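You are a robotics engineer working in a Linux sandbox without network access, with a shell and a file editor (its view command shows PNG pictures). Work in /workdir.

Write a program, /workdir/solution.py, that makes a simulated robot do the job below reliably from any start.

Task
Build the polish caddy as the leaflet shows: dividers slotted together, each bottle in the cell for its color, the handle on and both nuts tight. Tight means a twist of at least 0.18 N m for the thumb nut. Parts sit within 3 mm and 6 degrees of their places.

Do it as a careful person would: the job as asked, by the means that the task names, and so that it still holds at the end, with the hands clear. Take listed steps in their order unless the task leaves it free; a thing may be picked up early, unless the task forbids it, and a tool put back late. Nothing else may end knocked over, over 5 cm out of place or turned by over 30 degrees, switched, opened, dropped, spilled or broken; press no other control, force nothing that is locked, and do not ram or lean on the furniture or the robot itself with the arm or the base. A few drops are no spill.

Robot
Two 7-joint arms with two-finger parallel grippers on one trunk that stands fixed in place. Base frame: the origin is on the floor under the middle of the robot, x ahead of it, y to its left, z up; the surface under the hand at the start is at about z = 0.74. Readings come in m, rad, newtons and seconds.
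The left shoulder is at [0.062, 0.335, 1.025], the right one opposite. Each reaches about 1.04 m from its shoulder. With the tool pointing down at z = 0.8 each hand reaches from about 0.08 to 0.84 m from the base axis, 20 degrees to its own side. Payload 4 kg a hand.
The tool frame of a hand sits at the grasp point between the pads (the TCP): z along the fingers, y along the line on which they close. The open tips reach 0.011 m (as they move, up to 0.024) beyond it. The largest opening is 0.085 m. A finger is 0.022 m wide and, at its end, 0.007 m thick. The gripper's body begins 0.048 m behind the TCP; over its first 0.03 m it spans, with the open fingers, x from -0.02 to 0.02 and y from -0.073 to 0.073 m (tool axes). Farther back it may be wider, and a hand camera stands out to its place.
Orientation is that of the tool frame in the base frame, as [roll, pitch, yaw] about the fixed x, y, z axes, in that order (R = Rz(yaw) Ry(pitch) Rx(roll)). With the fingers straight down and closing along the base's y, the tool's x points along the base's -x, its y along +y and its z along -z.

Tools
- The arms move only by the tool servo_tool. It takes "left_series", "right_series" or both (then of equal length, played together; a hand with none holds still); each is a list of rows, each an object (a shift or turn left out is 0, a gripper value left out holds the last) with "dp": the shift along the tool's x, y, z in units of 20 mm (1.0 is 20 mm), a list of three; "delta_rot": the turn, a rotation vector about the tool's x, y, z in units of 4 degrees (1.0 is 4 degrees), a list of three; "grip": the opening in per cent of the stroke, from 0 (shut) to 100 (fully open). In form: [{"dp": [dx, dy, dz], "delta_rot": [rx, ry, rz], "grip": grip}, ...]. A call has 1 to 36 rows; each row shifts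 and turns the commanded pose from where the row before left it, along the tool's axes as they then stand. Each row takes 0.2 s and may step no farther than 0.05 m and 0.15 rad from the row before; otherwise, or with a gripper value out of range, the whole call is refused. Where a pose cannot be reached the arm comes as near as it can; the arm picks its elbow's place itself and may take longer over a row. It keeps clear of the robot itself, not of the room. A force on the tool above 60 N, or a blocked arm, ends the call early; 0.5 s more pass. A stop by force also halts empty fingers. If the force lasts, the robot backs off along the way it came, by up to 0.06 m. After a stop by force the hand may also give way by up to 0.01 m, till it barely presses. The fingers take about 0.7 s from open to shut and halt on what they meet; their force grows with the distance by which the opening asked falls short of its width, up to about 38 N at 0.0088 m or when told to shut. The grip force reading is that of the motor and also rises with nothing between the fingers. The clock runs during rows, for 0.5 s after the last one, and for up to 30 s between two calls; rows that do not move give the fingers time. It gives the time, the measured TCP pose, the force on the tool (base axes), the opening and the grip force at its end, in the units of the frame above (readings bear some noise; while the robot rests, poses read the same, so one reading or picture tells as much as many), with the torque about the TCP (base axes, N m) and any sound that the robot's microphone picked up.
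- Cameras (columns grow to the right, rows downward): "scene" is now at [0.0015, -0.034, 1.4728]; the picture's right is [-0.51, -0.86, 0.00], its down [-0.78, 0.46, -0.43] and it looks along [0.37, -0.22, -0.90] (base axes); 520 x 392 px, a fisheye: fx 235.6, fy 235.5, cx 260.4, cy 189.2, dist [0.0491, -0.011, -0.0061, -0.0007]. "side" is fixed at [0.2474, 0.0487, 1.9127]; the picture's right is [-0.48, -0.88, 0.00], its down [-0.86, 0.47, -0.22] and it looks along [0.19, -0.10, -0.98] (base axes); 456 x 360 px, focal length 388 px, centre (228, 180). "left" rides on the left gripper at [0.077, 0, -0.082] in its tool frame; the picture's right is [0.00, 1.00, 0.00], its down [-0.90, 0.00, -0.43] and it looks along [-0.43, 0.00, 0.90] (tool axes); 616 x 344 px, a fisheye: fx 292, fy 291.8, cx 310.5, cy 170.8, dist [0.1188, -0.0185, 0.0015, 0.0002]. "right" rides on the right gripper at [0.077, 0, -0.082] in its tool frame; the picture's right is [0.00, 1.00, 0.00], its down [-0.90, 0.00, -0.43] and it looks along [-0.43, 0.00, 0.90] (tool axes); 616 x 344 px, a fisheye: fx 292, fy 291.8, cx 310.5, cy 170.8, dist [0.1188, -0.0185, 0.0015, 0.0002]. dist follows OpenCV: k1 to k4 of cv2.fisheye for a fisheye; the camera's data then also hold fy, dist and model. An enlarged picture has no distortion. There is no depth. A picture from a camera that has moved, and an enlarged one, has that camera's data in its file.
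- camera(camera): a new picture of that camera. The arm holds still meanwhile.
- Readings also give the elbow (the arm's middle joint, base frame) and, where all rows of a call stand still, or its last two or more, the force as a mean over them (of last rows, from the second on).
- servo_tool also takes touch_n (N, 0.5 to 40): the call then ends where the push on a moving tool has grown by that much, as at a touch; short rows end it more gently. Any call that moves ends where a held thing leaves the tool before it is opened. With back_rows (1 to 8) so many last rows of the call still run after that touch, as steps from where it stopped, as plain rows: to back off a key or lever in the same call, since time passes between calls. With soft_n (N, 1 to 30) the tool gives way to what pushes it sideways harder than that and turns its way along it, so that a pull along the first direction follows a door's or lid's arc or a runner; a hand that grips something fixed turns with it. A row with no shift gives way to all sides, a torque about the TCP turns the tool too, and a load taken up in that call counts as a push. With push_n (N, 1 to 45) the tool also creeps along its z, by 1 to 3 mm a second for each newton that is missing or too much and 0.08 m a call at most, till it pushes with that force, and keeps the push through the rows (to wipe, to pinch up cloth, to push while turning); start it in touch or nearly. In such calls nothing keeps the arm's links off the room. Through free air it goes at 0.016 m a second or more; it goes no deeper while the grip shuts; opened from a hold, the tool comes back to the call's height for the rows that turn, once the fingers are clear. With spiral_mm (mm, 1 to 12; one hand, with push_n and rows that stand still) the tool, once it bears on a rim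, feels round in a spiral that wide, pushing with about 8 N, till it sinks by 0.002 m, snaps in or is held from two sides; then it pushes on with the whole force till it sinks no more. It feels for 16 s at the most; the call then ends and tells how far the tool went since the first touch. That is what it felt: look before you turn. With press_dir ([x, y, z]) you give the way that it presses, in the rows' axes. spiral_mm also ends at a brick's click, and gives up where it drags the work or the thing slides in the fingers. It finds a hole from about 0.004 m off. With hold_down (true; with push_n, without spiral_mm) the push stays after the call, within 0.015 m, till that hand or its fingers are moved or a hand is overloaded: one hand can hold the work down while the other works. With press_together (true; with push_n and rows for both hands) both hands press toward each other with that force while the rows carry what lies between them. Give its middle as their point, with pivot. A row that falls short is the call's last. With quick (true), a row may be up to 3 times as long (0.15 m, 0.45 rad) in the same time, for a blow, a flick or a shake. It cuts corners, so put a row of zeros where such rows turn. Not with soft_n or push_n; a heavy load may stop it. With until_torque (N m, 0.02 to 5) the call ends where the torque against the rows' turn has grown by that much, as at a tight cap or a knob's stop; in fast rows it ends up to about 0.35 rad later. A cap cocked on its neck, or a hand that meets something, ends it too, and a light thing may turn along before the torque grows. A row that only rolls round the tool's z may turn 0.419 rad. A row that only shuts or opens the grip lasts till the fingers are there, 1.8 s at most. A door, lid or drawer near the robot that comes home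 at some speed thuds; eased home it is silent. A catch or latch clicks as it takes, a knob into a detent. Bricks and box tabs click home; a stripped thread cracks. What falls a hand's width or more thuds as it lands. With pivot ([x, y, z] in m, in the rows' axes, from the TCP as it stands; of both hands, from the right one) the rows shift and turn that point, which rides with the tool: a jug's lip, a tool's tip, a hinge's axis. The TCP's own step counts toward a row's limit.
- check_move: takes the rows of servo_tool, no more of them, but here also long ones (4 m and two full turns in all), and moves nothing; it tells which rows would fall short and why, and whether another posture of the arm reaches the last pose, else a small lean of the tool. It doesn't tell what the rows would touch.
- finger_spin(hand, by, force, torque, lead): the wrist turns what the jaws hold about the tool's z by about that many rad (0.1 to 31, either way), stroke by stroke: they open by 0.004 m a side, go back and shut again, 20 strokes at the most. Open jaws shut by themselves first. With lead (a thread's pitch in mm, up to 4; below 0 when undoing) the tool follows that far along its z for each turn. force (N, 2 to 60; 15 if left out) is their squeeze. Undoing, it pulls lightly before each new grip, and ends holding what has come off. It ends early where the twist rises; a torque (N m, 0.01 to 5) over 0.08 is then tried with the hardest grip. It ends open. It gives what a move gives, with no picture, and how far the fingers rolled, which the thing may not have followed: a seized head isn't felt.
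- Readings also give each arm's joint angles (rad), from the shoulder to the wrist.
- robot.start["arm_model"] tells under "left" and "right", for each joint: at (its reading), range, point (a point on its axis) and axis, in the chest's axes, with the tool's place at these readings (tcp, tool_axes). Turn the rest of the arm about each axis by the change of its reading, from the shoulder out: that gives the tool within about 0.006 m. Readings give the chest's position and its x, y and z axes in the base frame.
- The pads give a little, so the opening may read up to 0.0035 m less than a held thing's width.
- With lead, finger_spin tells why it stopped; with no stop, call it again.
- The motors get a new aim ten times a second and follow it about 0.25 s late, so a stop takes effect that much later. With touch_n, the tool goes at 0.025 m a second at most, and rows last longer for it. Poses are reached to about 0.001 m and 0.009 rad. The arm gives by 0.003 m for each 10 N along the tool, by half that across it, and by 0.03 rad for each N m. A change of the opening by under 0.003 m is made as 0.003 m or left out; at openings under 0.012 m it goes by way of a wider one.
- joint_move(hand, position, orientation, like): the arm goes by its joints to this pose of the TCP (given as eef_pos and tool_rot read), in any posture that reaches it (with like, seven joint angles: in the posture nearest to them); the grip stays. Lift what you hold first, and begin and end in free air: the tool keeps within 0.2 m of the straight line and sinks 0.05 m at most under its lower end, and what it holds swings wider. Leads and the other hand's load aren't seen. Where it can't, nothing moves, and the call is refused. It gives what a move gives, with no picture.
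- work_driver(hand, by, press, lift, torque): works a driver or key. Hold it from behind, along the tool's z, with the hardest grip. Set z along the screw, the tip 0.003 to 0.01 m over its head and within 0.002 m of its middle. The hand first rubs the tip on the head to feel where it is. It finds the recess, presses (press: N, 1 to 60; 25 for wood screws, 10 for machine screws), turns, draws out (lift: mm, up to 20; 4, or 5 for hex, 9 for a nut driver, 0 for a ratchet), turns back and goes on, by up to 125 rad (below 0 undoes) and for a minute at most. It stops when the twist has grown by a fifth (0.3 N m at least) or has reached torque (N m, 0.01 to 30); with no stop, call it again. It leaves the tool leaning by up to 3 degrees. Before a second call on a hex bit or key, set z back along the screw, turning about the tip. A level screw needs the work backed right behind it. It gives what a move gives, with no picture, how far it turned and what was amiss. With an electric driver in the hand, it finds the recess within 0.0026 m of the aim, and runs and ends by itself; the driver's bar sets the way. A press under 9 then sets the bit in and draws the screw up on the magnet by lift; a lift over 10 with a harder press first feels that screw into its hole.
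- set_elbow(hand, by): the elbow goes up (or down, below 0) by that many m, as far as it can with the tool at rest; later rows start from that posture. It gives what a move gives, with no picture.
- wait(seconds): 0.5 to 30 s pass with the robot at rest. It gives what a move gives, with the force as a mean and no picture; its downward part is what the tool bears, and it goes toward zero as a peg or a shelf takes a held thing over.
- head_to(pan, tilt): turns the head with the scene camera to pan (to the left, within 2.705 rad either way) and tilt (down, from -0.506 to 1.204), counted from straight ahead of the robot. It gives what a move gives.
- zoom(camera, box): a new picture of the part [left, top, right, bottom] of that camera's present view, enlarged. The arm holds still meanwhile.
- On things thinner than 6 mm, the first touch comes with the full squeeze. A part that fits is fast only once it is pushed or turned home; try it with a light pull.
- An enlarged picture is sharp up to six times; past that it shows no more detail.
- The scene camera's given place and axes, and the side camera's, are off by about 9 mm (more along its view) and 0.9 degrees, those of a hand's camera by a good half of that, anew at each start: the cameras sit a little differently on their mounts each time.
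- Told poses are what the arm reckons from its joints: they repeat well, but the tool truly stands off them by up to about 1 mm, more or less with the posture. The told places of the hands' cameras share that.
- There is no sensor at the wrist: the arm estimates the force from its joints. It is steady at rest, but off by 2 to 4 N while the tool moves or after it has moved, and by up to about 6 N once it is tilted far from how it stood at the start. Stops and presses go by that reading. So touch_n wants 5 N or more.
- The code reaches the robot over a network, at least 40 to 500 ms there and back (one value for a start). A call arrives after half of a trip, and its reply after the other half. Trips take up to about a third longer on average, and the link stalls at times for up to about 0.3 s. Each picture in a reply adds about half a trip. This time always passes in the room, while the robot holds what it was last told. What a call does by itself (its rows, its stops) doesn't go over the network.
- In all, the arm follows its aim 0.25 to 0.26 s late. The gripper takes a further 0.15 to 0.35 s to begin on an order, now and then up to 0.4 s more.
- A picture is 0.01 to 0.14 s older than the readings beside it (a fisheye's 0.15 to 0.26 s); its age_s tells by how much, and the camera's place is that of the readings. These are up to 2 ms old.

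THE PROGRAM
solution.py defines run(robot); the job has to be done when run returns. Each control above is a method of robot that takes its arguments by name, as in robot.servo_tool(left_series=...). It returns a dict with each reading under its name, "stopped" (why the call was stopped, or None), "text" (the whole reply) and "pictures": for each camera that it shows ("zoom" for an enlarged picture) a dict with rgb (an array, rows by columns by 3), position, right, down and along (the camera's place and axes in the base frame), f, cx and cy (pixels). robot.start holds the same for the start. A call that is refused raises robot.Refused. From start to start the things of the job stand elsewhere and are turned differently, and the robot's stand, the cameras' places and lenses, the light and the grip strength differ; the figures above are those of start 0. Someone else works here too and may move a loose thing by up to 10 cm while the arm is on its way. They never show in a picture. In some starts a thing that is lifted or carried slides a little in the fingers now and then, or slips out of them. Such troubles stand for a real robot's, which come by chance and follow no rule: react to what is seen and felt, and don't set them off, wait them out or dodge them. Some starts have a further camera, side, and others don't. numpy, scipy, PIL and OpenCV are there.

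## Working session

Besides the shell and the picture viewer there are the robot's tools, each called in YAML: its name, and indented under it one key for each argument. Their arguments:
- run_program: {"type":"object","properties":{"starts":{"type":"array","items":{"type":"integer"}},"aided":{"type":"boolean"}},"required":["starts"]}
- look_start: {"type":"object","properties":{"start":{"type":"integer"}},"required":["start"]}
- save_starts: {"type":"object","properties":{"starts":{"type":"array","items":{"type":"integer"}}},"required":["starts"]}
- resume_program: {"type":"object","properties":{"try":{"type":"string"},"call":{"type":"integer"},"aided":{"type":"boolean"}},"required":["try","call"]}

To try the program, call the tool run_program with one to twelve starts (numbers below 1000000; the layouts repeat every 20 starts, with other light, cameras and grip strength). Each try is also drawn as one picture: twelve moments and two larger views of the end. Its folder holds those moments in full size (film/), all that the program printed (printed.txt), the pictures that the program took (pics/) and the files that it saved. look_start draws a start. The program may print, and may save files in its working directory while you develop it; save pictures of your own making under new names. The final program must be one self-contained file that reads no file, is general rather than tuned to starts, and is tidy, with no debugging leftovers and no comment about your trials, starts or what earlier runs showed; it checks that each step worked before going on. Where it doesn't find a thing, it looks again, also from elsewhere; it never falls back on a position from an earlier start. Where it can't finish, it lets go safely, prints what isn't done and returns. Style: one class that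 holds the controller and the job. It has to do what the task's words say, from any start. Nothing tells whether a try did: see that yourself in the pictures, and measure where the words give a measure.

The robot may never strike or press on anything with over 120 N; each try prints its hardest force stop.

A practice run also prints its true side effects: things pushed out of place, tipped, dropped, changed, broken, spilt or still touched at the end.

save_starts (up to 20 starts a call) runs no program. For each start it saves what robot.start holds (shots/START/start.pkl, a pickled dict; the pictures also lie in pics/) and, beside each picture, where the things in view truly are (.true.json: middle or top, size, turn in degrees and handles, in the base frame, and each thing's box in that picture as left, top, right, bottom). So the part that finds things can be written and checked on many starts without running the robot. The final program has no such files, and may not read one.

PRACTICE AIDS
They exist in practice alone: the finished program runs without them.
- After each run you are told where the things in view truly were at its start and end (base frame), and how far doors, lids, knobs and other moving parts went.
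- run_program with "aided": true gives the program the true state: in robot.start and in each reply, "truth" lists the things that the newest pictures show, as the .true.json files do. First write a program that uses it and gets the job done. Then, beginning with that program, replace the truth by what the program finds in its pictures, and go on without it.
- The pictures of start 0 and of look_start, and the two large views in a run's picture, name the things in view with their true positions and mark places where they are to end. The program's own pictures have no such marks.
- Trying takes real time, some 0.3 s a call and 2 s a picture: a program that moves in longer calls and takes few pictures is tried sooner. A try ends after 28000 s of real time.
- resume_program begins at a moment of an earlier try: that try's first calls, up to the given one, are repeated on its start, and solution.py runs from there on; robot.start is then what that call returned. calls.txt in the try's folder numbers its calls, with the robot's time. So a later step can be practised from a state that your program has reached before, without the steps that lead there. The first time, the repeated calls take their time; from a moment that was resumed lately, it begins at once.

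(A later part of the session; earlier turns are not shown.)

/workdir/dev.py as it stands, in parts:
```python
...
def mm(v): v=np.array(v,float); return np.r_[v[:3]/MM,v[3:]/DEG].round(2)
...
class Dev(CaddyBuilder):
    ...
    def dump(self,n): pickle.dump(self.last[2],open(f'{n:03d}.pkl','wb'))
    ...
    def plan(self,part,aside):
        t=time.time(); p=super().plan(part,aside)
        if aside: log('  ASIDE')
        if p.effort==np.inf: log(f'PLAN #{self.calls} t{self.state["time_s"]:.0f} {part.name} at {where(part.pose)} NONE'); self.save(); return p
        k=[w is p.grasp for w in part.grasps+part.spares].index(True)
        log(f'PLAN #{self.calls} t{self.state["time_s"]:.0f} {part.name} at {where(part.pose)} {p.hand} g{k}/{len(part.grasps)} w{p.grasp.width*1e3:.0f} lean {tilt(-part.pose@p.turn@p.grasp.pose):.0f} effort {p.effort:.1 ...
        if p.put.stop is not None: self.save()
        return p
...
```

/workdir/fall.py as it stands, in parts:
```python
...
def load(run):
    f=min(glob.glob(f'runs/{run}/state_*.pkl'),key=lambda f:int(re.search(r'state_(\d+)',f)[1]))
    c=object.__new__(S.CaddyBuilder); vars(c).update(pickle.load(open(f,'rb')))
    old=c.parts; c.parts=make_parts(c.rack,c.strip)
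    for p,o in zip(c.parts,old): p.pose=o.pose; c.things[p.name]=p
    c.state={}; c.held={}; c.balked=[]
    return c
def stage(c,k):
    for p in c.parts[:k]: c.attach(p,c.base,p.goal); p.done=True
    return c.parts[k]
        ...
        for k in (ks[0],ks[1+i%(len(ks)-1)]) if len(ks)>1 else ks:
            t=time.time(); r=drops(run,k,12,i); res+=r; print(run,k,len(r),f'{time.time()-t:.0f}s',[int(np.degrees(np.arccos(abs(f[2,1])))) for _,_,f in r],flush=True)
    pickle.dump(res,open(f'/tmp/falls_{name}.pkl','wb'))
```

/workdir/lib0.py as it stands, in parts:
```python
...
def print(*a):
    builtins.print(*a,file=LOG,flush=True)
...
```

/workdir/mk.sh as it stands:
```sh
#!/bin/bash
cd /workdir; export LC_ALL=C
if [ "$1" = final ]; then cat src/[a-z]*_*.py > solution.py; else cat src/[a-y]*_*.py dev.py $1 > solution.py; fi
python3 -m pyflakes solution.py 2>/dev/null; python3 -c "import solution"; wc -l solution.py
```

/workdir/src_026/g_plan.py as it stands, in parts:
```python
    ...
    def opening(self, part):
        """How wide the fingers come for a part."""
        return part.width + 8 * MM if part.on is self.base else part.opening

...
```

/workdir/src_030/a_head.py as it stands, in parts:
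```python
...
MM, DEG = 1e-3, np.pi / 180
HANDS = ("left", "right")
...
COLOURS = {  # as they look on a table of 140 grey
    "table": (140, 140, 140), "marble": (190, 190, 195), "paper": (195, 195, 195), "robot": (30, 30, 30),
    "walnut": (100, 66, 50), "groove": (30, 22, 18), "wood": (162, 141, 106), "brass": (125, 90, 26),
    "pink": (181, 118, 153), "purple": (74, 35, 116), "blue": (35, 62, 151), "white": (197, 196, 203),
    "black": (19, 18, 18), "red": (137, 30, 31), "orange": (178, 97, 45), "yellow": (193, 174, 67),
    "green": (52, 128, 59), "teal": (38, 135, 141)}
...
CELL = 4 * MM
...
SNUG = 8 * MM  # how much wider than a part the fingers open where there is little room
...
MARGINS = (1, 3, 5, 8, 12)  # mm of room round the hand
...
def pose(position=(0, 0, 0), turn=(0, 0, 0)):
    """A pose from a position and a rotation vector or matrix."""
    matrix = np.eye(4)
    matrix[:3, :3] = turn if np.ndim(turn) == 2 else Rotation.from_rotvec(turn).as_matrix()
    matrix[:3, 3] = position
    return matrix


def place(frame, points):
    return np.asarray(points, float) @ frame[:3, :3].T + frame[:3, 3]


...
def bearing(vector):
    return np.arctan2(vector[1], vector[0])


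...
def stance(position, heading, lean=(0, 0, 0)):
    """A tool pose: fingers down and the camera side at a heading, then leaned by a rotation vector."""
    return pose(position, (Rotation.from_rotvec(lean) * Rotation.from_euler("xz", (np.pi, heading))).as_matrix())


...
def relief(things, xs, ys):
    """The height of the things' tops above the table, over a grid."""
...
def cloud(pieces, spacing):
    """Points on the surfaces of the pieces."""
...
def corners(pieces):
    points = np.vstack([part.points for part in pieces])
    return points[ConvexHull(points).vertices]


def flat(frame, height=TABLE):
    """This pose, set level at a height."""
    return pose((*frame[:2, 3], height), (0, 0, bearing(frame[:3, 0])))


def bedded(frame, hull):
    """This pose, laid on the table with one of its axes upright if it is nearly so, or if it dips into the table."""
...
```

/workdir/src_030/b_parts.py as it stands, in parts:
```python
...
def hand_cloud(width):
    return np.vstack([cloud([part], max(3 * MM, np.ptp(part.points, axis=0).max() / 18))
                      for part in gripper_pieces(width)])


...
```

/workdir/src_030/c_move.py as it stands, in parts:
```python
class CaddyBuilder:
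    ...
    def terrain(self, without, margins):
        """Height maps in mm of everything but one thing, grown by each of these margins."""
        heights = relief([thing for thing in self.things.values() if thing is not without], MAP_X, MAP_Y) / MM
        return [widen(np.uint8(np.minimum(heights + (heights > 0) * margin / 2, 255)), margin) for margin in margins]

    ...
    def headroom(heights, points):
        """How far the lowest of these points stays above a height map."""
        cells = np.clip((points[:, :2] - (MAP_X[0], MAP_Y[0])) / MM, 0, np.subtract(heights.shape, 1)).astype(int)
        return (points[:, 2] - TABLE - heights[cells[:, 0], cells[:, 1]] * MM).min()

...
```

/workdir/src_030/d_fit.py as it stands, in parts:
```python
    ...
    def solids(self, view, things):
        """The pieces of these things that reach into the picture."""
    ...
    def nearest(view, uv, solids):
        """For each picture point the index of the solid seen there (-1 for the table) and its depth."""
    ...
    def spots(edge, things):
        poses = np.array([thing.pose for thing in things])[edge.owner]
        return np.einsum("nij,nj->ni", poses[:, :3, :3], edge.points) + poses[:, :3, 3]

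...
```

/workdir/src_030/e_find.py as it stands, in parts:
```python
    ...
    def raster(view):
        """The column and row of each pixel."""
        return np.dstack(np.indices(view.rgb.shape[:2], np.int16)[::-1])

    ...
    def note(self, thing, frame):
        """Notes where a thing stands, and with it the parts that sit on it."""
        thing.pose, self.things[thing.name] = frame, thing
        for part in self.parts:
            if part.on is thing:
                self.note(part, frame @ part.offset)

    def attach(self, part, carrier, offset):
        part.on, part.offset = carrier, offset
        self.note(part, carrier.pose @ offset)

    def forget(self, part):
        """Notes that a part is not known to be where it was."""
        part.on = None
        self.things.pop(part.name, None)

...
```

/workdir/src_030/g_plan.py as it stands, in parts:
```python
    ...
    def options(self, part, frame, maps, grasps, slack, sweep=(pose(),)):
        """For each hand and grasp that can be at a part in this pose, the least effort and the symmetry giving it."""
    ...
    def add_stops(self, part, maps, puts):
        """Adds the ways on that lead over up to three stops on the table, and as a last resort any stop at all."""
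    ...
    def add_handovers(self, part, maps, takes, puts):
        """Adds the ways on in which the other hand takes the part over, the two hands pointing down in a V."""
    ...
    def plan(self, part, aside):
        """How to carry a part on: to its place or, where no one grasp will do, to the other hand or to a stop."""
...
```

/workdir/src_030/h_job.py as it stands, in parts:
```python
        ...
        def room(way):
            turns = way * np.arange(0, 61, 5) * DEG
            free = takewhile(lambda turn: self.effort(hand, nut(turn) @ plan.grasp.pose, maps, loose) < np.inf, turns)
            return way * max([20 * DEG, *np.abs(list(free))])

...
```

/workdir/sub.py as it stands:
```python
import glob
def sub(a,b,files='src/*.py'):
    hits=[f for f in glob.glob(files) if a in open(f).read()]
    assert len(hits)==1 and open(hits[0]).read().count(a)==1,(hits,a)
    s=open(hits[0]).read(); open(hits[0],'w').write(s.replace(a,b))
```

```bash
cd /workdir && sed -i 's/np.arccos(abs(f\[2,1\]))/np.arccos(min(abs(f[2,1]),1))/' fall.py && export OMP_NUM_THREADS=1 OPENBLAS_NUM_THREADS=1
(python3 fall.py a "[0,1,2,3,4]" 030_start10{0..9} > /tmp/fa.txt 2>&1 &) ; python3 fall.py b "[0,3,4,1,2]" 029_start{50,51,42,43,44,45,46,47,48} 028_start11 > /tmp/fb.txt 2>&1; sleep 5; cat /tmp/fa.txt /tmp/fb.txt
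cat > cover.py <<'EOF'
from fall import *
import collections,multiprocessing as mp
def setup(case):
    run,k,f=case; c=load(run); part=stage(c,k); c.forget(part); hull=corners(part.pieces); part.slack=SNUG
    c.note(part,bedded(f,hull))
    for carrier in (c.base,c.rack,c.strip):
        if relief([carrier],*place(part.pose,hull.mean(0))[:2,None]).any(): c.attach(part,carrier,np.linalg.inv(carrier.pose)@part.pose)
    return c,part
def one(case):
    c,part=setup(case); t=time.time(); p=c.plan(part,False)
    kind='NONE' if p.effort==np.inf else 'stuck' if p.effort>200 else 'direct' if p.put.stop is None else 'handover' if p.put.partner else 'stop'
    return kind,part.on.name if part.on else 'table',int(np.degrees(np.arccos(min(abs(part.pose[2,1]),1)))),p.effort,time.time()-t
def cases(names='ab'): return sum((pickle.load(open(f'/tmp/falls_{n}.pkl','rb')) for n in names),[])
if __name__=='__main__':
    C=cases(sys.argv[1]); idx=[int(a) for a in sys.argv[3:]] or range(len(C))
    with mp.Pool(2) as pool: R=pool.map(one,[C[i] for i in idx],4)
    pickle.dump(dict(zip(idx,R)),open(sys.argv[2],'wb'))
    for k,n in sorted(collections.Counter((r[1],r[0]) for r in R).items()): print(k,n)
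    print(len(R),'mean time',np.mean([r[4] for r in R]))
EOF
time python3 cover.py ab /tmp/cov0.pkl
```

```text
030_start100 0 12 1s [0, 22, 38, 56, 11, 20, 32, 5, 81, 33, 18, 7]
030_start100 1 12 1s [21, 20, 23, 0, 0, 3, 22, 17, 17, 82, 0, 84]
030_start101 0 12 1s [7, 18, 41, 0, 20, 13, 7, 13, 20, 24, 20, 13]
030_start101 2 10 1s [87, 18, 0, 89, 20, 15, 0, 20, 0, 0]
030_start102 0 12 1s [21, 43, 66, 0, 51, 24, 23, 0, 10, 0, 36, 61]
030_start102 3 11 1s [24, 24, 24, 26, 22, 83, 16, 0, 18, 25, 11]
030_start103 0 12 1s [18, 7, 0, 11, 20, 8, 6, 14, 41, 7, 0, 0]
030_start103 4 12 1s [22, 0, 32, 38, 18, 0, 0, 20, 22, 31, 43, 20]
030_start104 0 12 1s [7, 54, 4, 33, 15, 11, 0, 22, 21, 33, 20, 22]
030_start104 1 12 1s [17, 86, 16, 0, 0, 17, 82, 22, 0, 20, 20, 21]
030_start105 0 11 1s [9, 7, 21, 52, 19, 0, 28, 7, 32, 21, 10]
030_start105 2 11 1s [0, 20, 24, 22, 23, 0, 23, 82, 82, 0, 1]
030_start106 0 12 1s [15, 7, 22, 21, 10, 21, 2, 7, 23, 34, 7, 2]
030_start106 3 12 1s [20, 87, 0, 0, 0, 37, 15, 82, 0, 21, 84, 0]
030_start107 0 11 1s [12, 0, 32, 0, 7, 1, 6, 1, 7, 0, 5]
030_start107 4 12 1s [0, 36, 22, 13, 15, 16, 84, 84, 2, 13, 23, 22]
030_start108 0 10 1s [6, 20, 0, 0, 21, 22, 59, 22, 16, 20]
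030_start108 1 11 1s [87, 0, 21, 82, 88, 0, 82, 21, 7, 32, 24]
030_start109 0 8 1s [17, 24, 4, 82, 32, 24, 0, 13]
030_start109 2 12 1s [0, 23, 29, 20, 23, 36, 22, 0, 0, 15, 0, 0]
029_start50 0 11 2s [0, 23, 82, 0, 65, 20, 0, 7, 0, 82, 7]
029_start50 3 12 1s [33, 20, 83, 2, 0, 0, 24, 16, 17, 82, 41, 85]
029_start51 0 12 1s [6, 12, 70, 1, 18, 0, 8, 58, 35, 24, 20, 9]
029_start51 4 12 1s [82, 21, 0, 0, 0, 0, 0, 34, 20, 18, 12, 20]
029_start42 0 12 1s [24, 38, 62, 6, 44, 23, 22, 0, 9, 21, 25, 60]
029_start42 1 12 1s [22, 24, 34, 24, 8, 21, 77, 26, 19, 20, 23, 51]
029_start43 0 11 1s [7, 25, 11, 20, 8, 5, 33, 34, 7, 0, 0]
029_start43 2 11 1s [21, 0, 21, 0, 21, 7, 14, 20, 0, 81, 0]
029_start44 0 11 1s [7, 55, 4, 27, 11, 0, 21, 22, 34, 21, 21]
029_start44 3 12 1s [85, 85, 47, 22, 0, 16, 84, 20, 0, 22, 38, 36]
029_start45 0 9 1s [9, 7, 20, 13, 0, 6, 7, 30, 26]
029_start45 4 12 1s [0, 18, 20, 16, 36, 37, 0, 0, 82, 82, 0, 0]
029_start46 0 11 1s [14, 7, 22, 45, 12, 20, 7, 23, 30, 6, 1]
029_start46 1 11 1s [21, 84, 0, 0, 0, 23, 0, 82, 21, 86, 13]
029_start47 0 12 1s [12, 0, 38, 53, 0, 7, 1, 6, 1, 7, 21, 5]
029_start47 2 11 1s [21, 22, 27, 2, 16, 86, 85, 1, 20, 0, 13]
029_start48 0 10 1s [6, 19, 1, 1, 22, 21, 58, 21, 21, 0]
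029_start48 3 11 1s [86, 20, 18, 82, 17, 10, 82, 13, 14, 0, 25]
028_start11 0 12 1s [15, 24, 6, 22, 22, 9, 33, 20, 9, 5, 4, 22]
028_start11 4 10 1s [0, 41, 1, 25, 38, 21, 0, 0, 21, 0]
('base', 'NONE') 27
('base', 'direct') 27
('base', 'handover') 89
('base', 'stop') 1
('rack', 'NONE') 106
('rack', 'direct') 21
('rack', 'handover') 79
('rack', 'stop') 1
('table', 'NONE') 37
('table', 'direct') 5
('table', 'handover') 58
('table', 'stuck') 1
452 mean time 1.361979824779308
real	5m24.012s
user	10m32.007s
sys	0m6.084s
```

```bash
cd /workdir && cat > show.py <<'EOF'
from cover import *
def render(c,part,extra=(),size=250,span=0.15,look=None):
    mid=place(part.pose,corners(part.pieces).mean(0)); d=look if look is not None else part.pose[:3,0]*(1,1,0)/max(np.hypot(*part.pose[:2,0]),1e-6)
    d=Rotation.from_rotvec((0,0,.45)).apply(d); al=d*np.cos(.6)+(0,0,-np.sin(.6)); rt=np.cross(al,(0,0,1)); rt/=np.linalg.norm(rt)
    view=Record(pose=pose(mid-al*1.0,np.c_[rt,np.cross(al,rt),al]),f=size/span/1.0,centre=np.array([size/2]*2),rgb=np.zeros((size,size,3),np.uint8))
    sol=c.solids(view,list(c.things.values())+list(extra)); uv=c.raster(view).reshape(-1,2); idx,dep=c.nearest(view,uv,sol)
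    col=np.array([(255,80,80) if s.thing is part else (60,200,255) if s.part.stuff=='robot' else COLOURS[s.part.stuff] for s in sol]+[(120,120,120)],float)[idx].reshape(size,size,3)
    P=(np.c_[(uv-view.centre)/view.f,np.ones(len(uv))]*dep[:,None]).reshape(size,size,3); n=np.cross(np.gradient(P,axis=0),np.gradient(P,axis=1)); n/=np.linalg.norm(n,axis=2,keepdims=True)
    return np.uint8(col*(0.45+0.55*np.abs(n@np.array([.35,-.75,-.56])))[...,None])[:,:,::-1].copy()
def sheet(ims,f='/tmp/m.jpg',cols=6):
    ims=ims+[ims[0]*0]*(-len(ims)%cols); cv2.imwrite(f,np.vstack([np.hstack(ims[i:i+cols]) for i in range(0,len(ims),cols)]))
if __name__=='__main__':
    R=pickle.load(open(sys.argv[1],'rb')); C=cases(sys.argv[4] if len(sys.argv)>4 else 'ab'); sel=[i for i,r in R.items() if r[0] in('NONE','stuck') and r[1] in sys.argv[2].split(',')]
    print(len(sel)); sel=sel[::int(sys.argv[3])][:30]; ims=[]
    for i in sel:
        c,part=setup(C[i]); im=render(c,part,span=.22 if C[i][1] in(0,15) else .15); cv2.putText(im,f'{i} {R[i][1]} t{R[i][2]}',(3,14),0,.5,(0,255,255),1); ims.append(im)
    sheet(ims)
EOF
python3 show.py /tmp/cov0.pkl rack 4; cp /tmp/m.jpg /tmp/m1.jpg; python3 show.py /tmp/cov0.pkl base,table 2
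```

```text
106
65
```

View /tmp/m1.jpg

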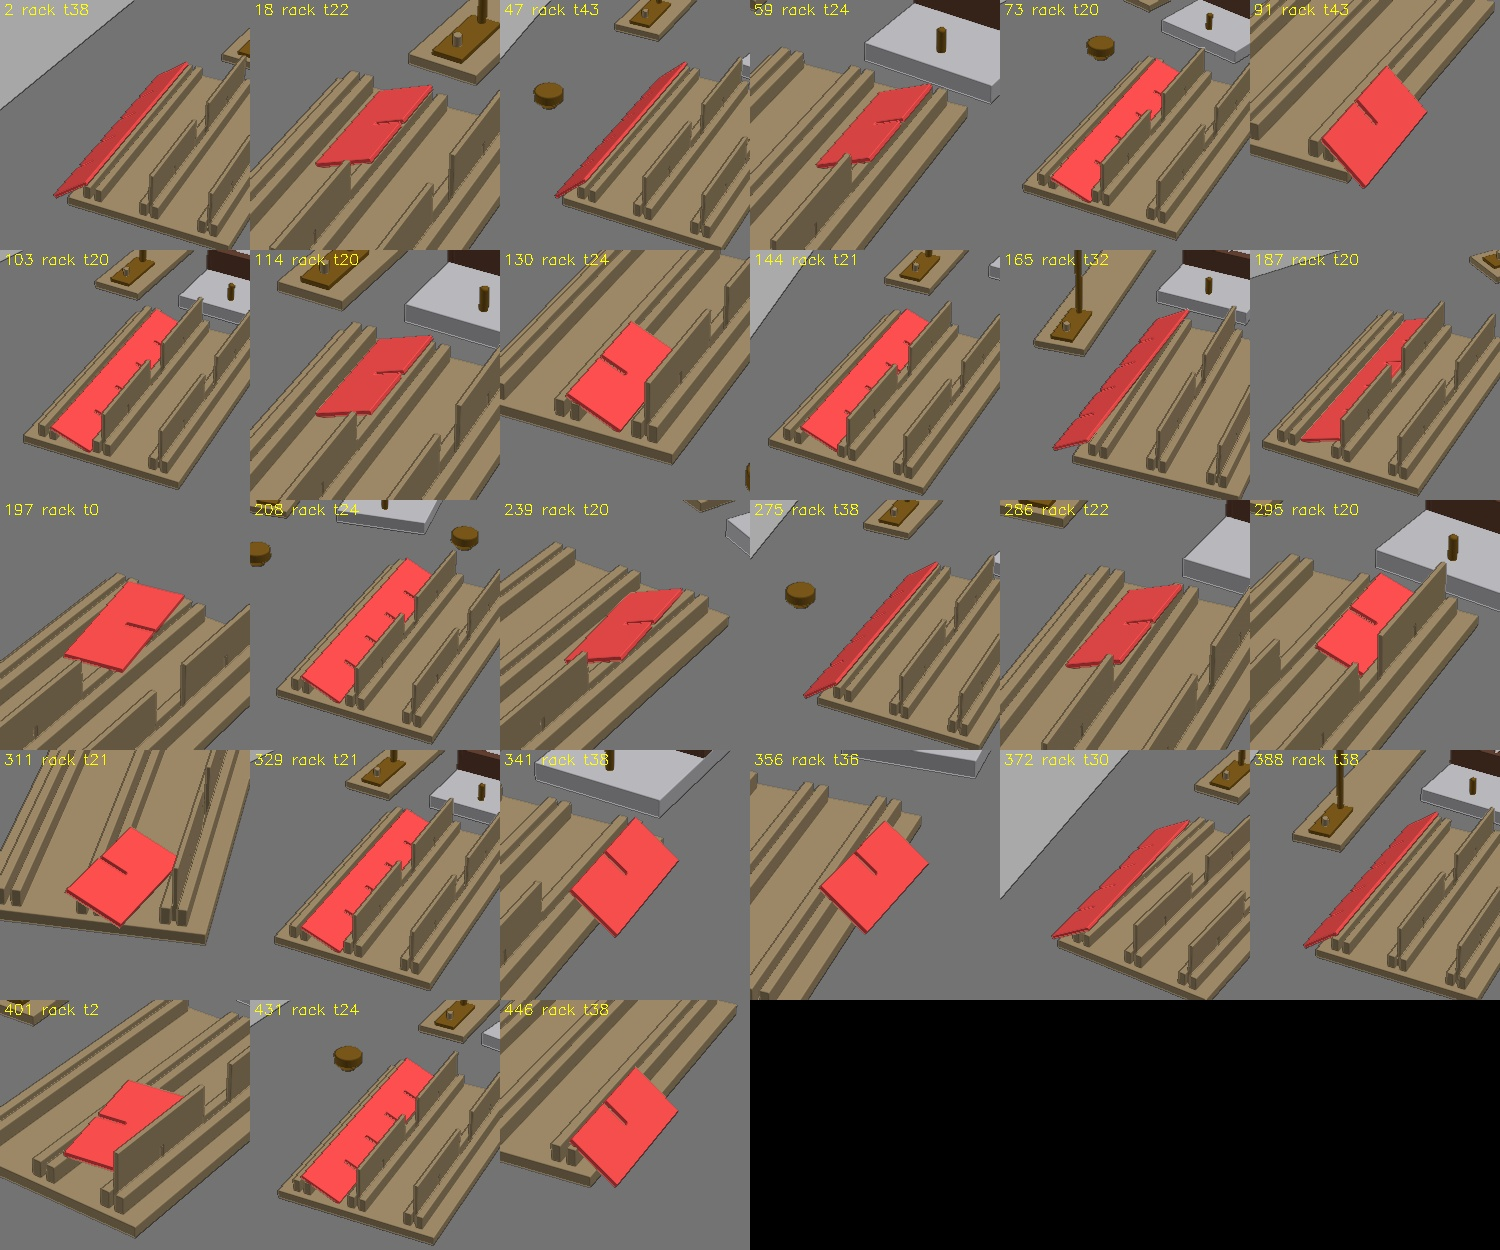

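View /tmp/m.jpg

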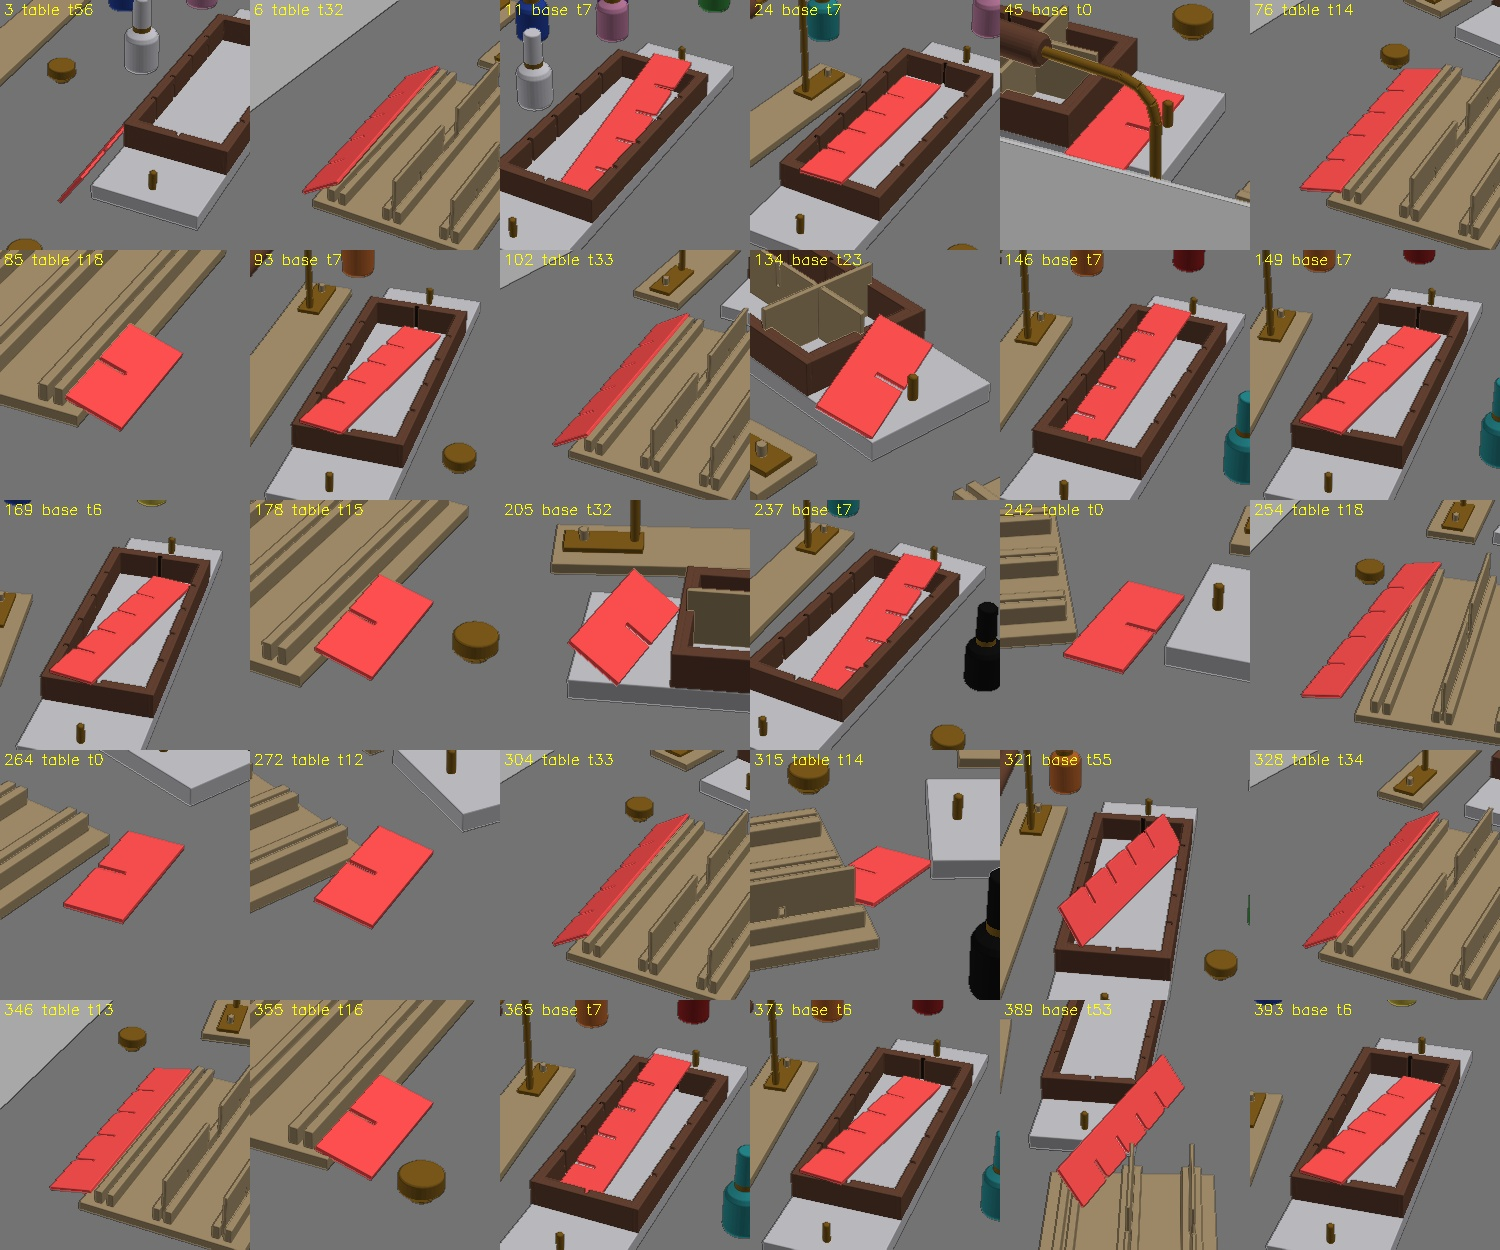

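```bash
cd /workdir && export OMP_NUM_THREADS=1 OPENBLAS_NUM_THREADS=1
(python3 fall.py c "[15]" 030_start10{0..7} > /tmp/fc.txt 2>&1 ; python3 fall.py e "[16,17]" 030_start10{0..2} > /tmp/fe.txt 2>&1 ) & python3 fall.py d "[5,14,9,12,7]" 030_start10{0..4} > /tmp/fd.txt 2>&1; wait; cat /tmp/fc.txt /tmp/fd.txt /tmp/fe.txt | cut -c1-30; for n in c d e; do timeout 170 python3 cover.py $n /tmp/cov_$n.pkl; done
```

```text
030_start100 15 11 2s [4, 3, 4
030_start101 15 10 2s [12, 89,
030_start102 15 8 2s [2, 4, 2,
030_start103 15 11 2s [41, 4, 
030_start104 15 8 2s [9, 13, 4
030_start105 15 11 2s [7, 1, 4
030_start106 15 8 2s [0, 89, 4
030_start107 15 10 2s [8, 40, 
030_start100 5 7 1s [89, 88, 1
030_start100 14 8 1s [89, 89, 
030_start101 5 6 1s [89, 89, 7
030_start101 9 7 1s [59, 56, 8
030_start102 5 6 1s [89, 63, 8
030_start102 12 8 1s [89, 87, 
030_start103 5 6 1s [69, 23, 2
030_start103 7 7 1s [23, 23, 8
030_start104 5 7 1s [47, 89, 2
030_start104 14 8 1s [75, 23, 
030_start100 16 12 1s [61, 89,
030_start100 17 11 1s [61, 61,
030_start101 16 11 1s [77, 89,
030_start101 17 11 1s [89, 89,
030_start102 16 12 1s [89, 89,
030_start102 17 12 1s [89, 61,
('base', 'NONE') 7
('base', 'direct') 9
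('base', 'handover') 3
('base', 'stop') 3
("handle's stand", 'NONE') 2
("handle's stand", 'direct') 1
("handle's stand", 'handover') 3
('table', 'NONE') 18
('table', 'direct') 4
('table', 'handover') 24
('table', 'stop') 3
77 mean time 0.3588005010183756
('base', 'NONE') 2
('base', 'direct') 17
('base', 'stop') 4
('table', 'NONE') 6
('table', 'direct') 27
('table', 'stop') 14
70 mean time 2.6020069292613437
('base', 'NONE') 3
('base', 'direct') 2
('base', 'stop') 4
("handle's stand", 'direct') 1
('table', 'NONE') 2
('table', 'direct') 39
('table', 'stop') 18
69 mean time 2.5493912282197373
```

```bash
cd /workdir && sed -i 's/span=.22 if C\[i\]\[1\] in(0,15) else .15/span={0:.22,15:.42}.get(C[i][1],.15)/' show.py && python3 show.py /tmp/cov_c.pkl "base,table,handle's stand" 1 c; cp /tmp/m.jpg /tmp/m1.jpg; python3 show.py /tmp/cov_d.pkl base,table 1 d; cp /tmp/m.jpg /tmp/m2.jpg;  python3 show.py /tmp/cov_e.pkl base,table 1 e; python3 -c "
import cv2,numpy as np
cv2.imwrite('/tmp/m.jpg',np.vstack([cv2.imread('/tmp/m2.jpg'),cv2.imread('/tmp/m.jpg')]))"
```

```text
27
8
5
```

View /tmp/m1.jpg

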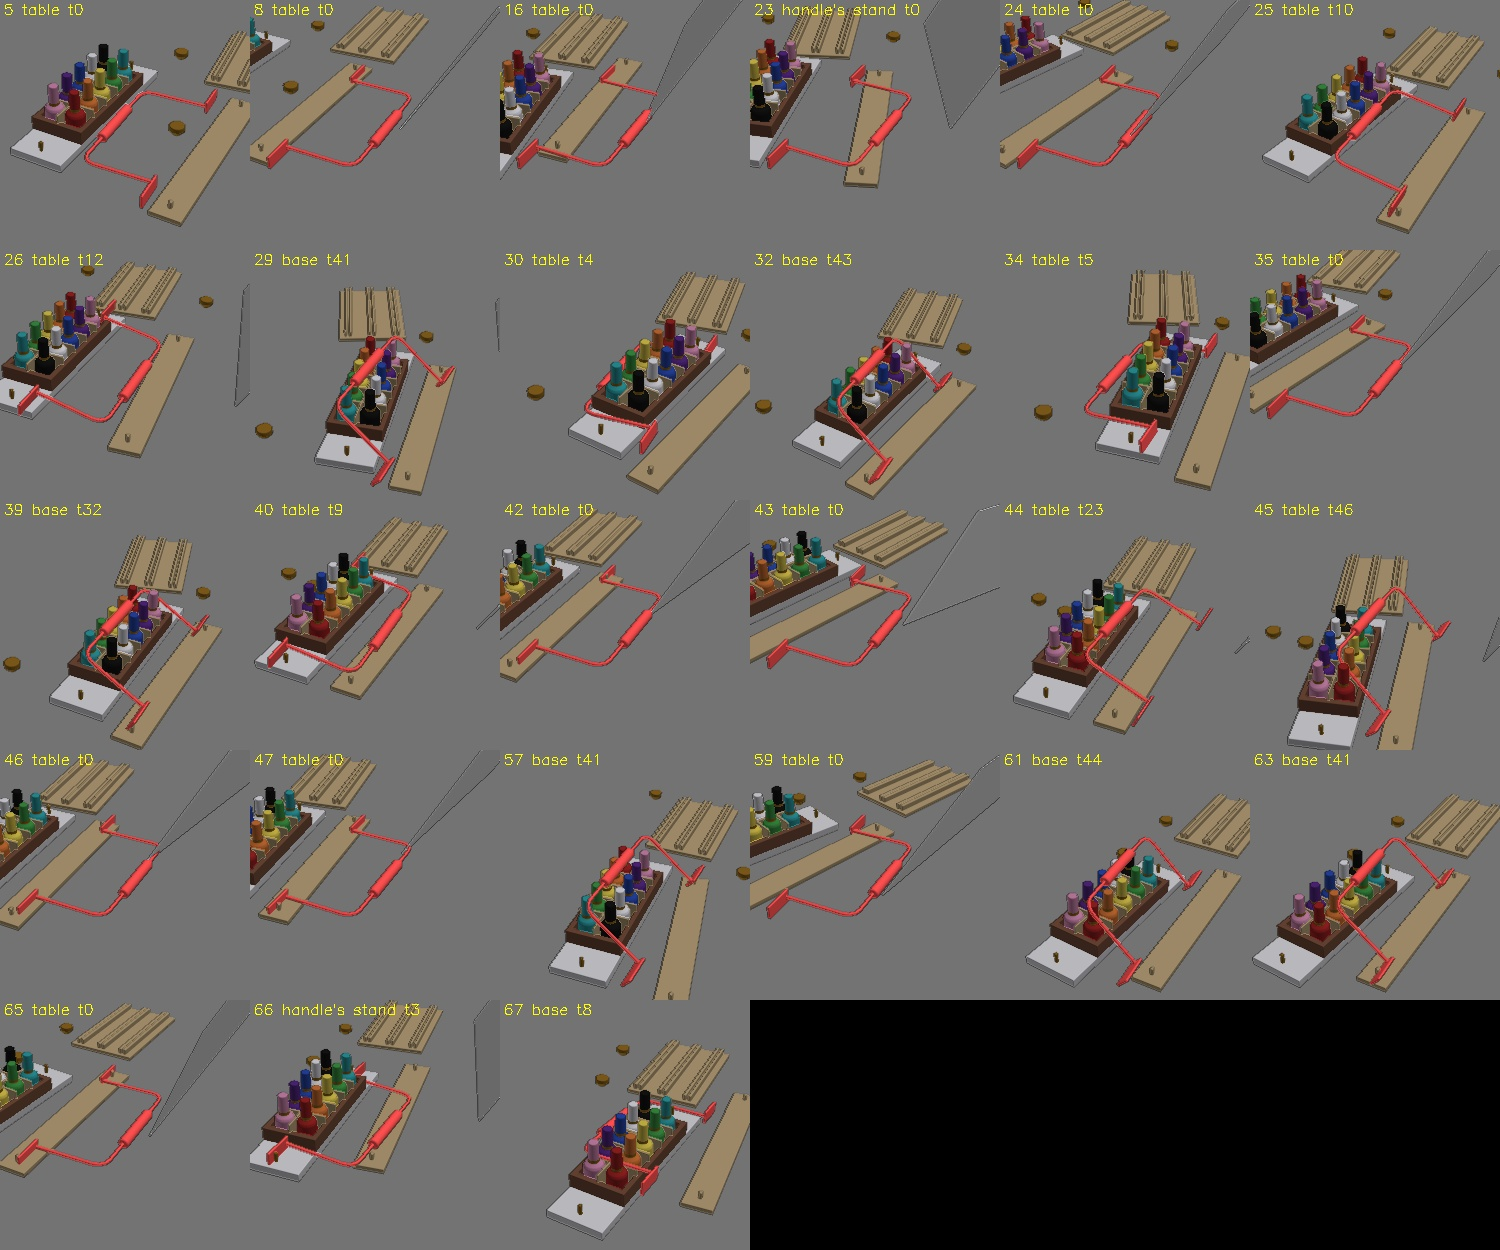

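View /tmp/m.jpg

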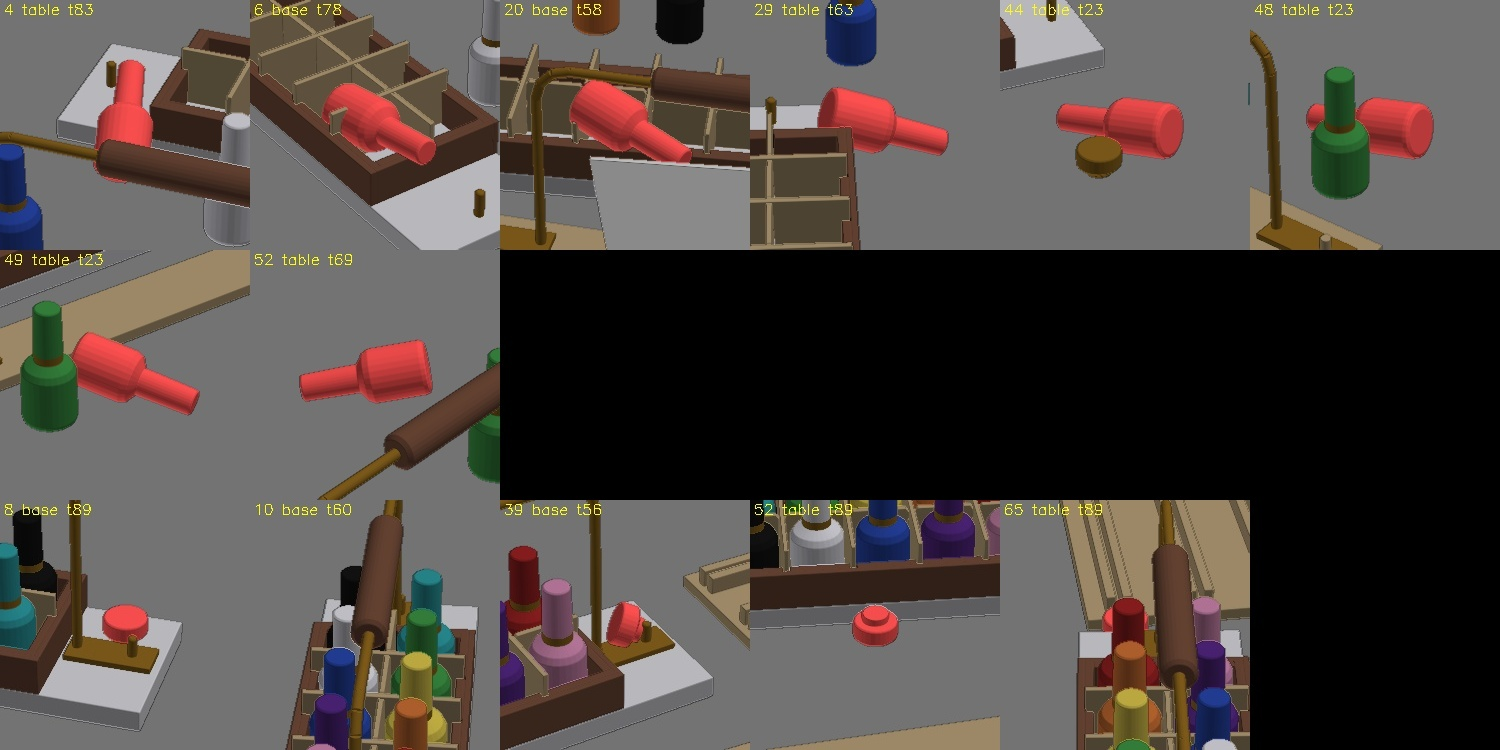

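```bash
cd /workdir && python3 - <<'EOF'
from sub import sub
sub('''@lru_cache(maxsize=200)
def gripper_pieces(width):
    """The hand in its tool frame, at this opening."""
    gap = width / 2 / MM
    tip = np.sqrt(57 ** 2 - (gap - 5.5) ** 2) - 32.5
''','''def fingertips(width):
    """How far the fingers reach past the TCP at this opening, in mm."""
    return np.sqrt(57 ** 2 - (width / 2 / MM - 5.5) ** 2) - 32.5


@lru_cache(maxsize=200)
def gripper_pieces(width):
    """The hand in its tool frame, at this opening."""
    gap, tip = width / 2 / MM, fingertips(width)
''')
sub('''def grasp(width, point, pad, pitch=0, roll=0):''','''def clashes(points, width, margin):
    """Tells whether any of these points in the tool frame comes this close to the hand."""
    points = np.c_[points, np.ones(len(points))]
    return any(((points @ solid.planes.T).max(1) < margin).any() for solid in gripper_pieces(width))


def grasp(width, point, pad, pitch=0, roll=0):''')
sub('''    return Record(width=width * MM, pose=stance(np.multiply(point, MM), 0) @ lean @ pose((0, 0, -pad * MM)))
''','''    return Record(width=width * MM, pose=stance(np.multiply(point, MM), 0) @ lean @ pose((0, 0, -pad * MM)), toll=0)


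def pinch(width, point, roll=0):
    """A line across a part, along its y or rolled from there, whose ends the pads can hold (mm, degrees)."""
    return Record(width=width * MM, point=np.multiply(point, MM), axis=(0, np.cos(roll * DEG), np.sin(roll * DEG)))
''')
sub('''    """By the faces, from above at these places or else from any side; and by the edges, for one that lies flat."""
    tops = [grasp(3, (x, 0, 29), 14, pitch) for x in seats for pitch in range(-40, 41, 10)]
    sides = [(pitch, np.sign(np.round((-np.sin(pitch * DEG), np.cos(pitch * DEG)), 3)))
             for pitch in np.arange(-180, 180, 22.5)]
    faces = [grasp(3, ((half - inset) * x, 0, 19 + 10 * z), 14, pitch) for pitch, (x, z) in sides for inset in (10, 45)]
    edges = [grasp(38, (x, 0, 19), pad, pitch, roll) for pad, pitch in ((14, 0), (14, -25), (14, 25), (20.6, 0))
             for roll in (-90, 90) for x in np.linspace(12 - half, half - 12, 7)]
    return dict(grasps=tops, spares=faces + edges)
''','''    """By the faces from above, at these places; and the lines across its faces and from edge to edge."""
    faces = [pinch(3, (x, 0, z)) for x in np.linspace(8 - half, half - 8, half // 12 + 1) for z in (7, 31)]
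    edges = [pinch(38, (x, 0, 19), 90) for x in np.linspace(2 - half, half - 2, half // 6 + 1)]
    return dict(grasps=[grasp(3, (x, 0, 29), 14, pitch) for x in seats for pitch in range(-40, 41, 10)],
                pinches=faces + edges)
''')
sub('''    grasps: the ways to hold it for that. spares: other ways, for when it has fallen. stops: how it can be put down.
    slack: how much wider the fingers come for it. give: how far it may shift and turn in them.
    clearance: how closely it has to be lined up.
''','''    grasps: the ways to hold it for that. stops: how it can be put down. spares: ways to turn it from stop to stop.
    pinches: where else it can be held. slack: how much wider the fingers come for it.
    give: how far it may shift and turn in them. clearance: how closely it has to be lined up.
''')
sub('''sweep=(pose(),), stops=(), **more):''','''sweep=(pose(),), stops=(), spares=(), **more):''')
sub('''sweep=sweep, stops=stops, threaded''','''sweep=sweep, stops=stops, spares=list(spares), threaded''')
sub('''(33, 20, 90), (33, 14, 135))])
''','''(33, 20, 90), (33, 14, 135))],
                  pinches=[pinch(16.6, (0, 0, z)) for z in (56, 66, 75)] + [pinch(33, (0, 0, z)) for z in (5, 18, 31)]
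                  + [pinch(77, (0, 0, 38.5), 90)])
''')
sub('''                  spares=[grasp(17.6, (x, 0, 125), 18, 0, roll) for x in (-42, 42) for roll in (-90, -60, 60, 90)])''',
'''                  pinches=[pinch(17.6, (x, 0, 125), roll) for x in (-45, -20, 20, 45) for roll in range(0, 180, 15)])''')
sub('''               + [grasp(16, (0, 0, 8), 17, 0, 90)])''','''               + [grasp(16, (0, 0, 8), 17, 0, 90)], pinches=[pinch(26.2, (0, 0, 10.5)), pinch(16, (0, 0, 8), 90)])''')
sub('''        for hand, (k, way) in product(HANDS, enumerate(grasps)):''','''        for hand, way in product(HANDS, grasps):''')
sub('''            if efforts[best := np.argmin(efforts)] < np.inf:
                found[hand, k] = Record(hand=hand, grasp=way, effort=efforts[best], turn=part.symmetries[best])
        return found
''','''            if (effort := min(efforts) + way.toll) < np.inf:
                found[hand, id(way)] = Record(hand=hand, grasp=way, effort=effort,
                                              turn=part.symmetries[np.argmin(efforts)])
        return found

    def improvise(self, part, heights):
        """Grasps for a part as it lies: at each pinch, square to it or more upright, and as deep as there is room."""
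        ways, points = [], cloud(part.pieces, CELL)
        for line, side, pitch in product(part.pinches, (-1, 1), (0, -20, 20, -40, 40)):
            across, width = side * part.pose[:3, :3] @ line.axis, round(line.width + part.slack, 3)
            slope = np.arcsin(np.clip(across[2], -1, 1))
            for slant in np.unique(np.clip(slope * np.array([0, 0.5, 1]), -25 * DEG, 25 * DEG)):
                turn = Rotation.from_euler("xz", (slope - slant, bearing(across) - np.pi / 2)).as_matrix()
                pad = fingertips(width) - line.width / 2 / MM * abs(np.sin(slant))
                tool = pose(place(part.pose, line.point), turn) @ grasp(0, (0, 0, 0), pad, pitch).pose
                for depth in np.array([8, 4, 2, 1, 0]) * MM * (-tool[2, 2] > np.cos(56 * DEG)):
                    hold = np.linalg.inv(part.pose) @ tool @ pose((0, 0, depth))
                    if self.headroom(heights, place(part.pose @ hold, hand_cloud(width))) > 0.2 * MM:
                        if not clashes(place(np.linalg.inv(hold), points), width, 1.5 * MM):
                            toll = 5 + (slant / 0.15) ** 2 + 12 / (1 + depth / MM)
                            ways.append(Record(width=line.width, pose=hold, toll=toll))
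                        break
        return ways
''')
sub('''    def add_stops(self, part, maps, puts):''','''    def add_stops(self, part, maps, takes, puts):''')
sub('''        postures = part.stops or [pose(), pose(-np.r_[points.mean(0)[:2], points[:, 2].min() - 0.01]) @ part.pose]
        frames = [pose(spot) @ posture for spot in spots[::len(spots) // 10 + 1] for posture in postures]
        stops = [(frame, self.options(part, frame, maps, part.grasps + part.spares, SNUG)) for frame in frames]
''','''        postures = [*part.stops, pose(-np.r_[points.mean(0)[:2], points[:, 2].min() - 0.01]) @ part.pose]
        frames = [pose(spot) @ posture for spot in spots[::len(spots) // 10 + 1] for posture in postures]
        grasps = {id(way): way for way in part.grasps + part.spares + [take.grasp for take in takes.values()]}.values()
        stops = [(frame, self.options(part, frame, maps, grasps, SNUG)) for frame in frames]
''')
sub('''            if any(((np.c_[points, np.ones(len(points))] @ solid.planes.T).max(1) < 4 * MM).any()
                   for solid in gripper_pieces(widths["left"])):
                continue
''','''            if clashes(points, widths["left"], 4 * MM):
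                continue
''')
sub('''        maps, grasps = self.terrain(part, MARGINS), part.grasps + part.spares
        takes = {(hand, k): Record(hand=hand, grasp=way, effort=0, turn=pose())
                 for hand, grip in self.held.items() for k, way in enumerate(grasps) if way is grip.grasp}
        takes = takes or self.options(part, part.pose, maps, grasps, part.slack)
''','''        maps = self.terrain(part, MARGINS)
        takes = {(hand, id(grip.grasp)): Record(hand=hand, grasp=grip.grasp, effort=0, turn=pose())
                 for hand, grip in self.held.items()}
        takes = takes or self.options(part, part.pose, maps, part.grasps + part.spares, part.slack)
''')
sub('''            if not part.stops:
                self.add_handovers(part, maps, takes, puts)
            self.add_stops(part, maps, puts)
''','''            if not self.held:
                more = self.options(part, part.pose, maps, self.improvise(part, maps[0]), part.slack)
                takes.update(sorted(more.items(), key=lambda item: item[1].effort)[:30])
            if not part.stops:
                self.add_handovers(part, maps, takes, puts)
            self.add_stops(part, maps, takes, puts)
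''')
EOF
sed -i 's/k=\[w is p.grasp for w in part.grasps+part.spares\].index(True)/k=([w is p.grasp for w in part.grasps+part.spares]+[True]).index(True) if not p.grasp.toll else f"impro{p.grasp.toll:.0f}"/' dev.py
sed -i 's/c.note(part,bedded(f,hull))/c.note(part,bedded(f@pose(turn=(0,0,bearing(f[2,:2])*(len(part.symmetries)>2))),hull))/' cover.py
./mk.sh; export OMP_NUM_THREADS=1 OPENBLAS_NUM_THREADS=1; time python3 cover.py ab /tmp/cov1.pkl $(seq 0 4 451)
```

```text
1701 solution.py
('base', 'NONE') 1
('base', 'direct') 11
('base', 'handover') 22
('rack', 'NONE') 26
('rack', 'direct') 6
('rack', 'handover') 19
('table', 'NONE') 7
('table', 'direct') 3
('table', 'handover') 18
113 mean time 2.159809142087413
real	2m8.167s
user	4m3.827s
sys	0m1.876s
```

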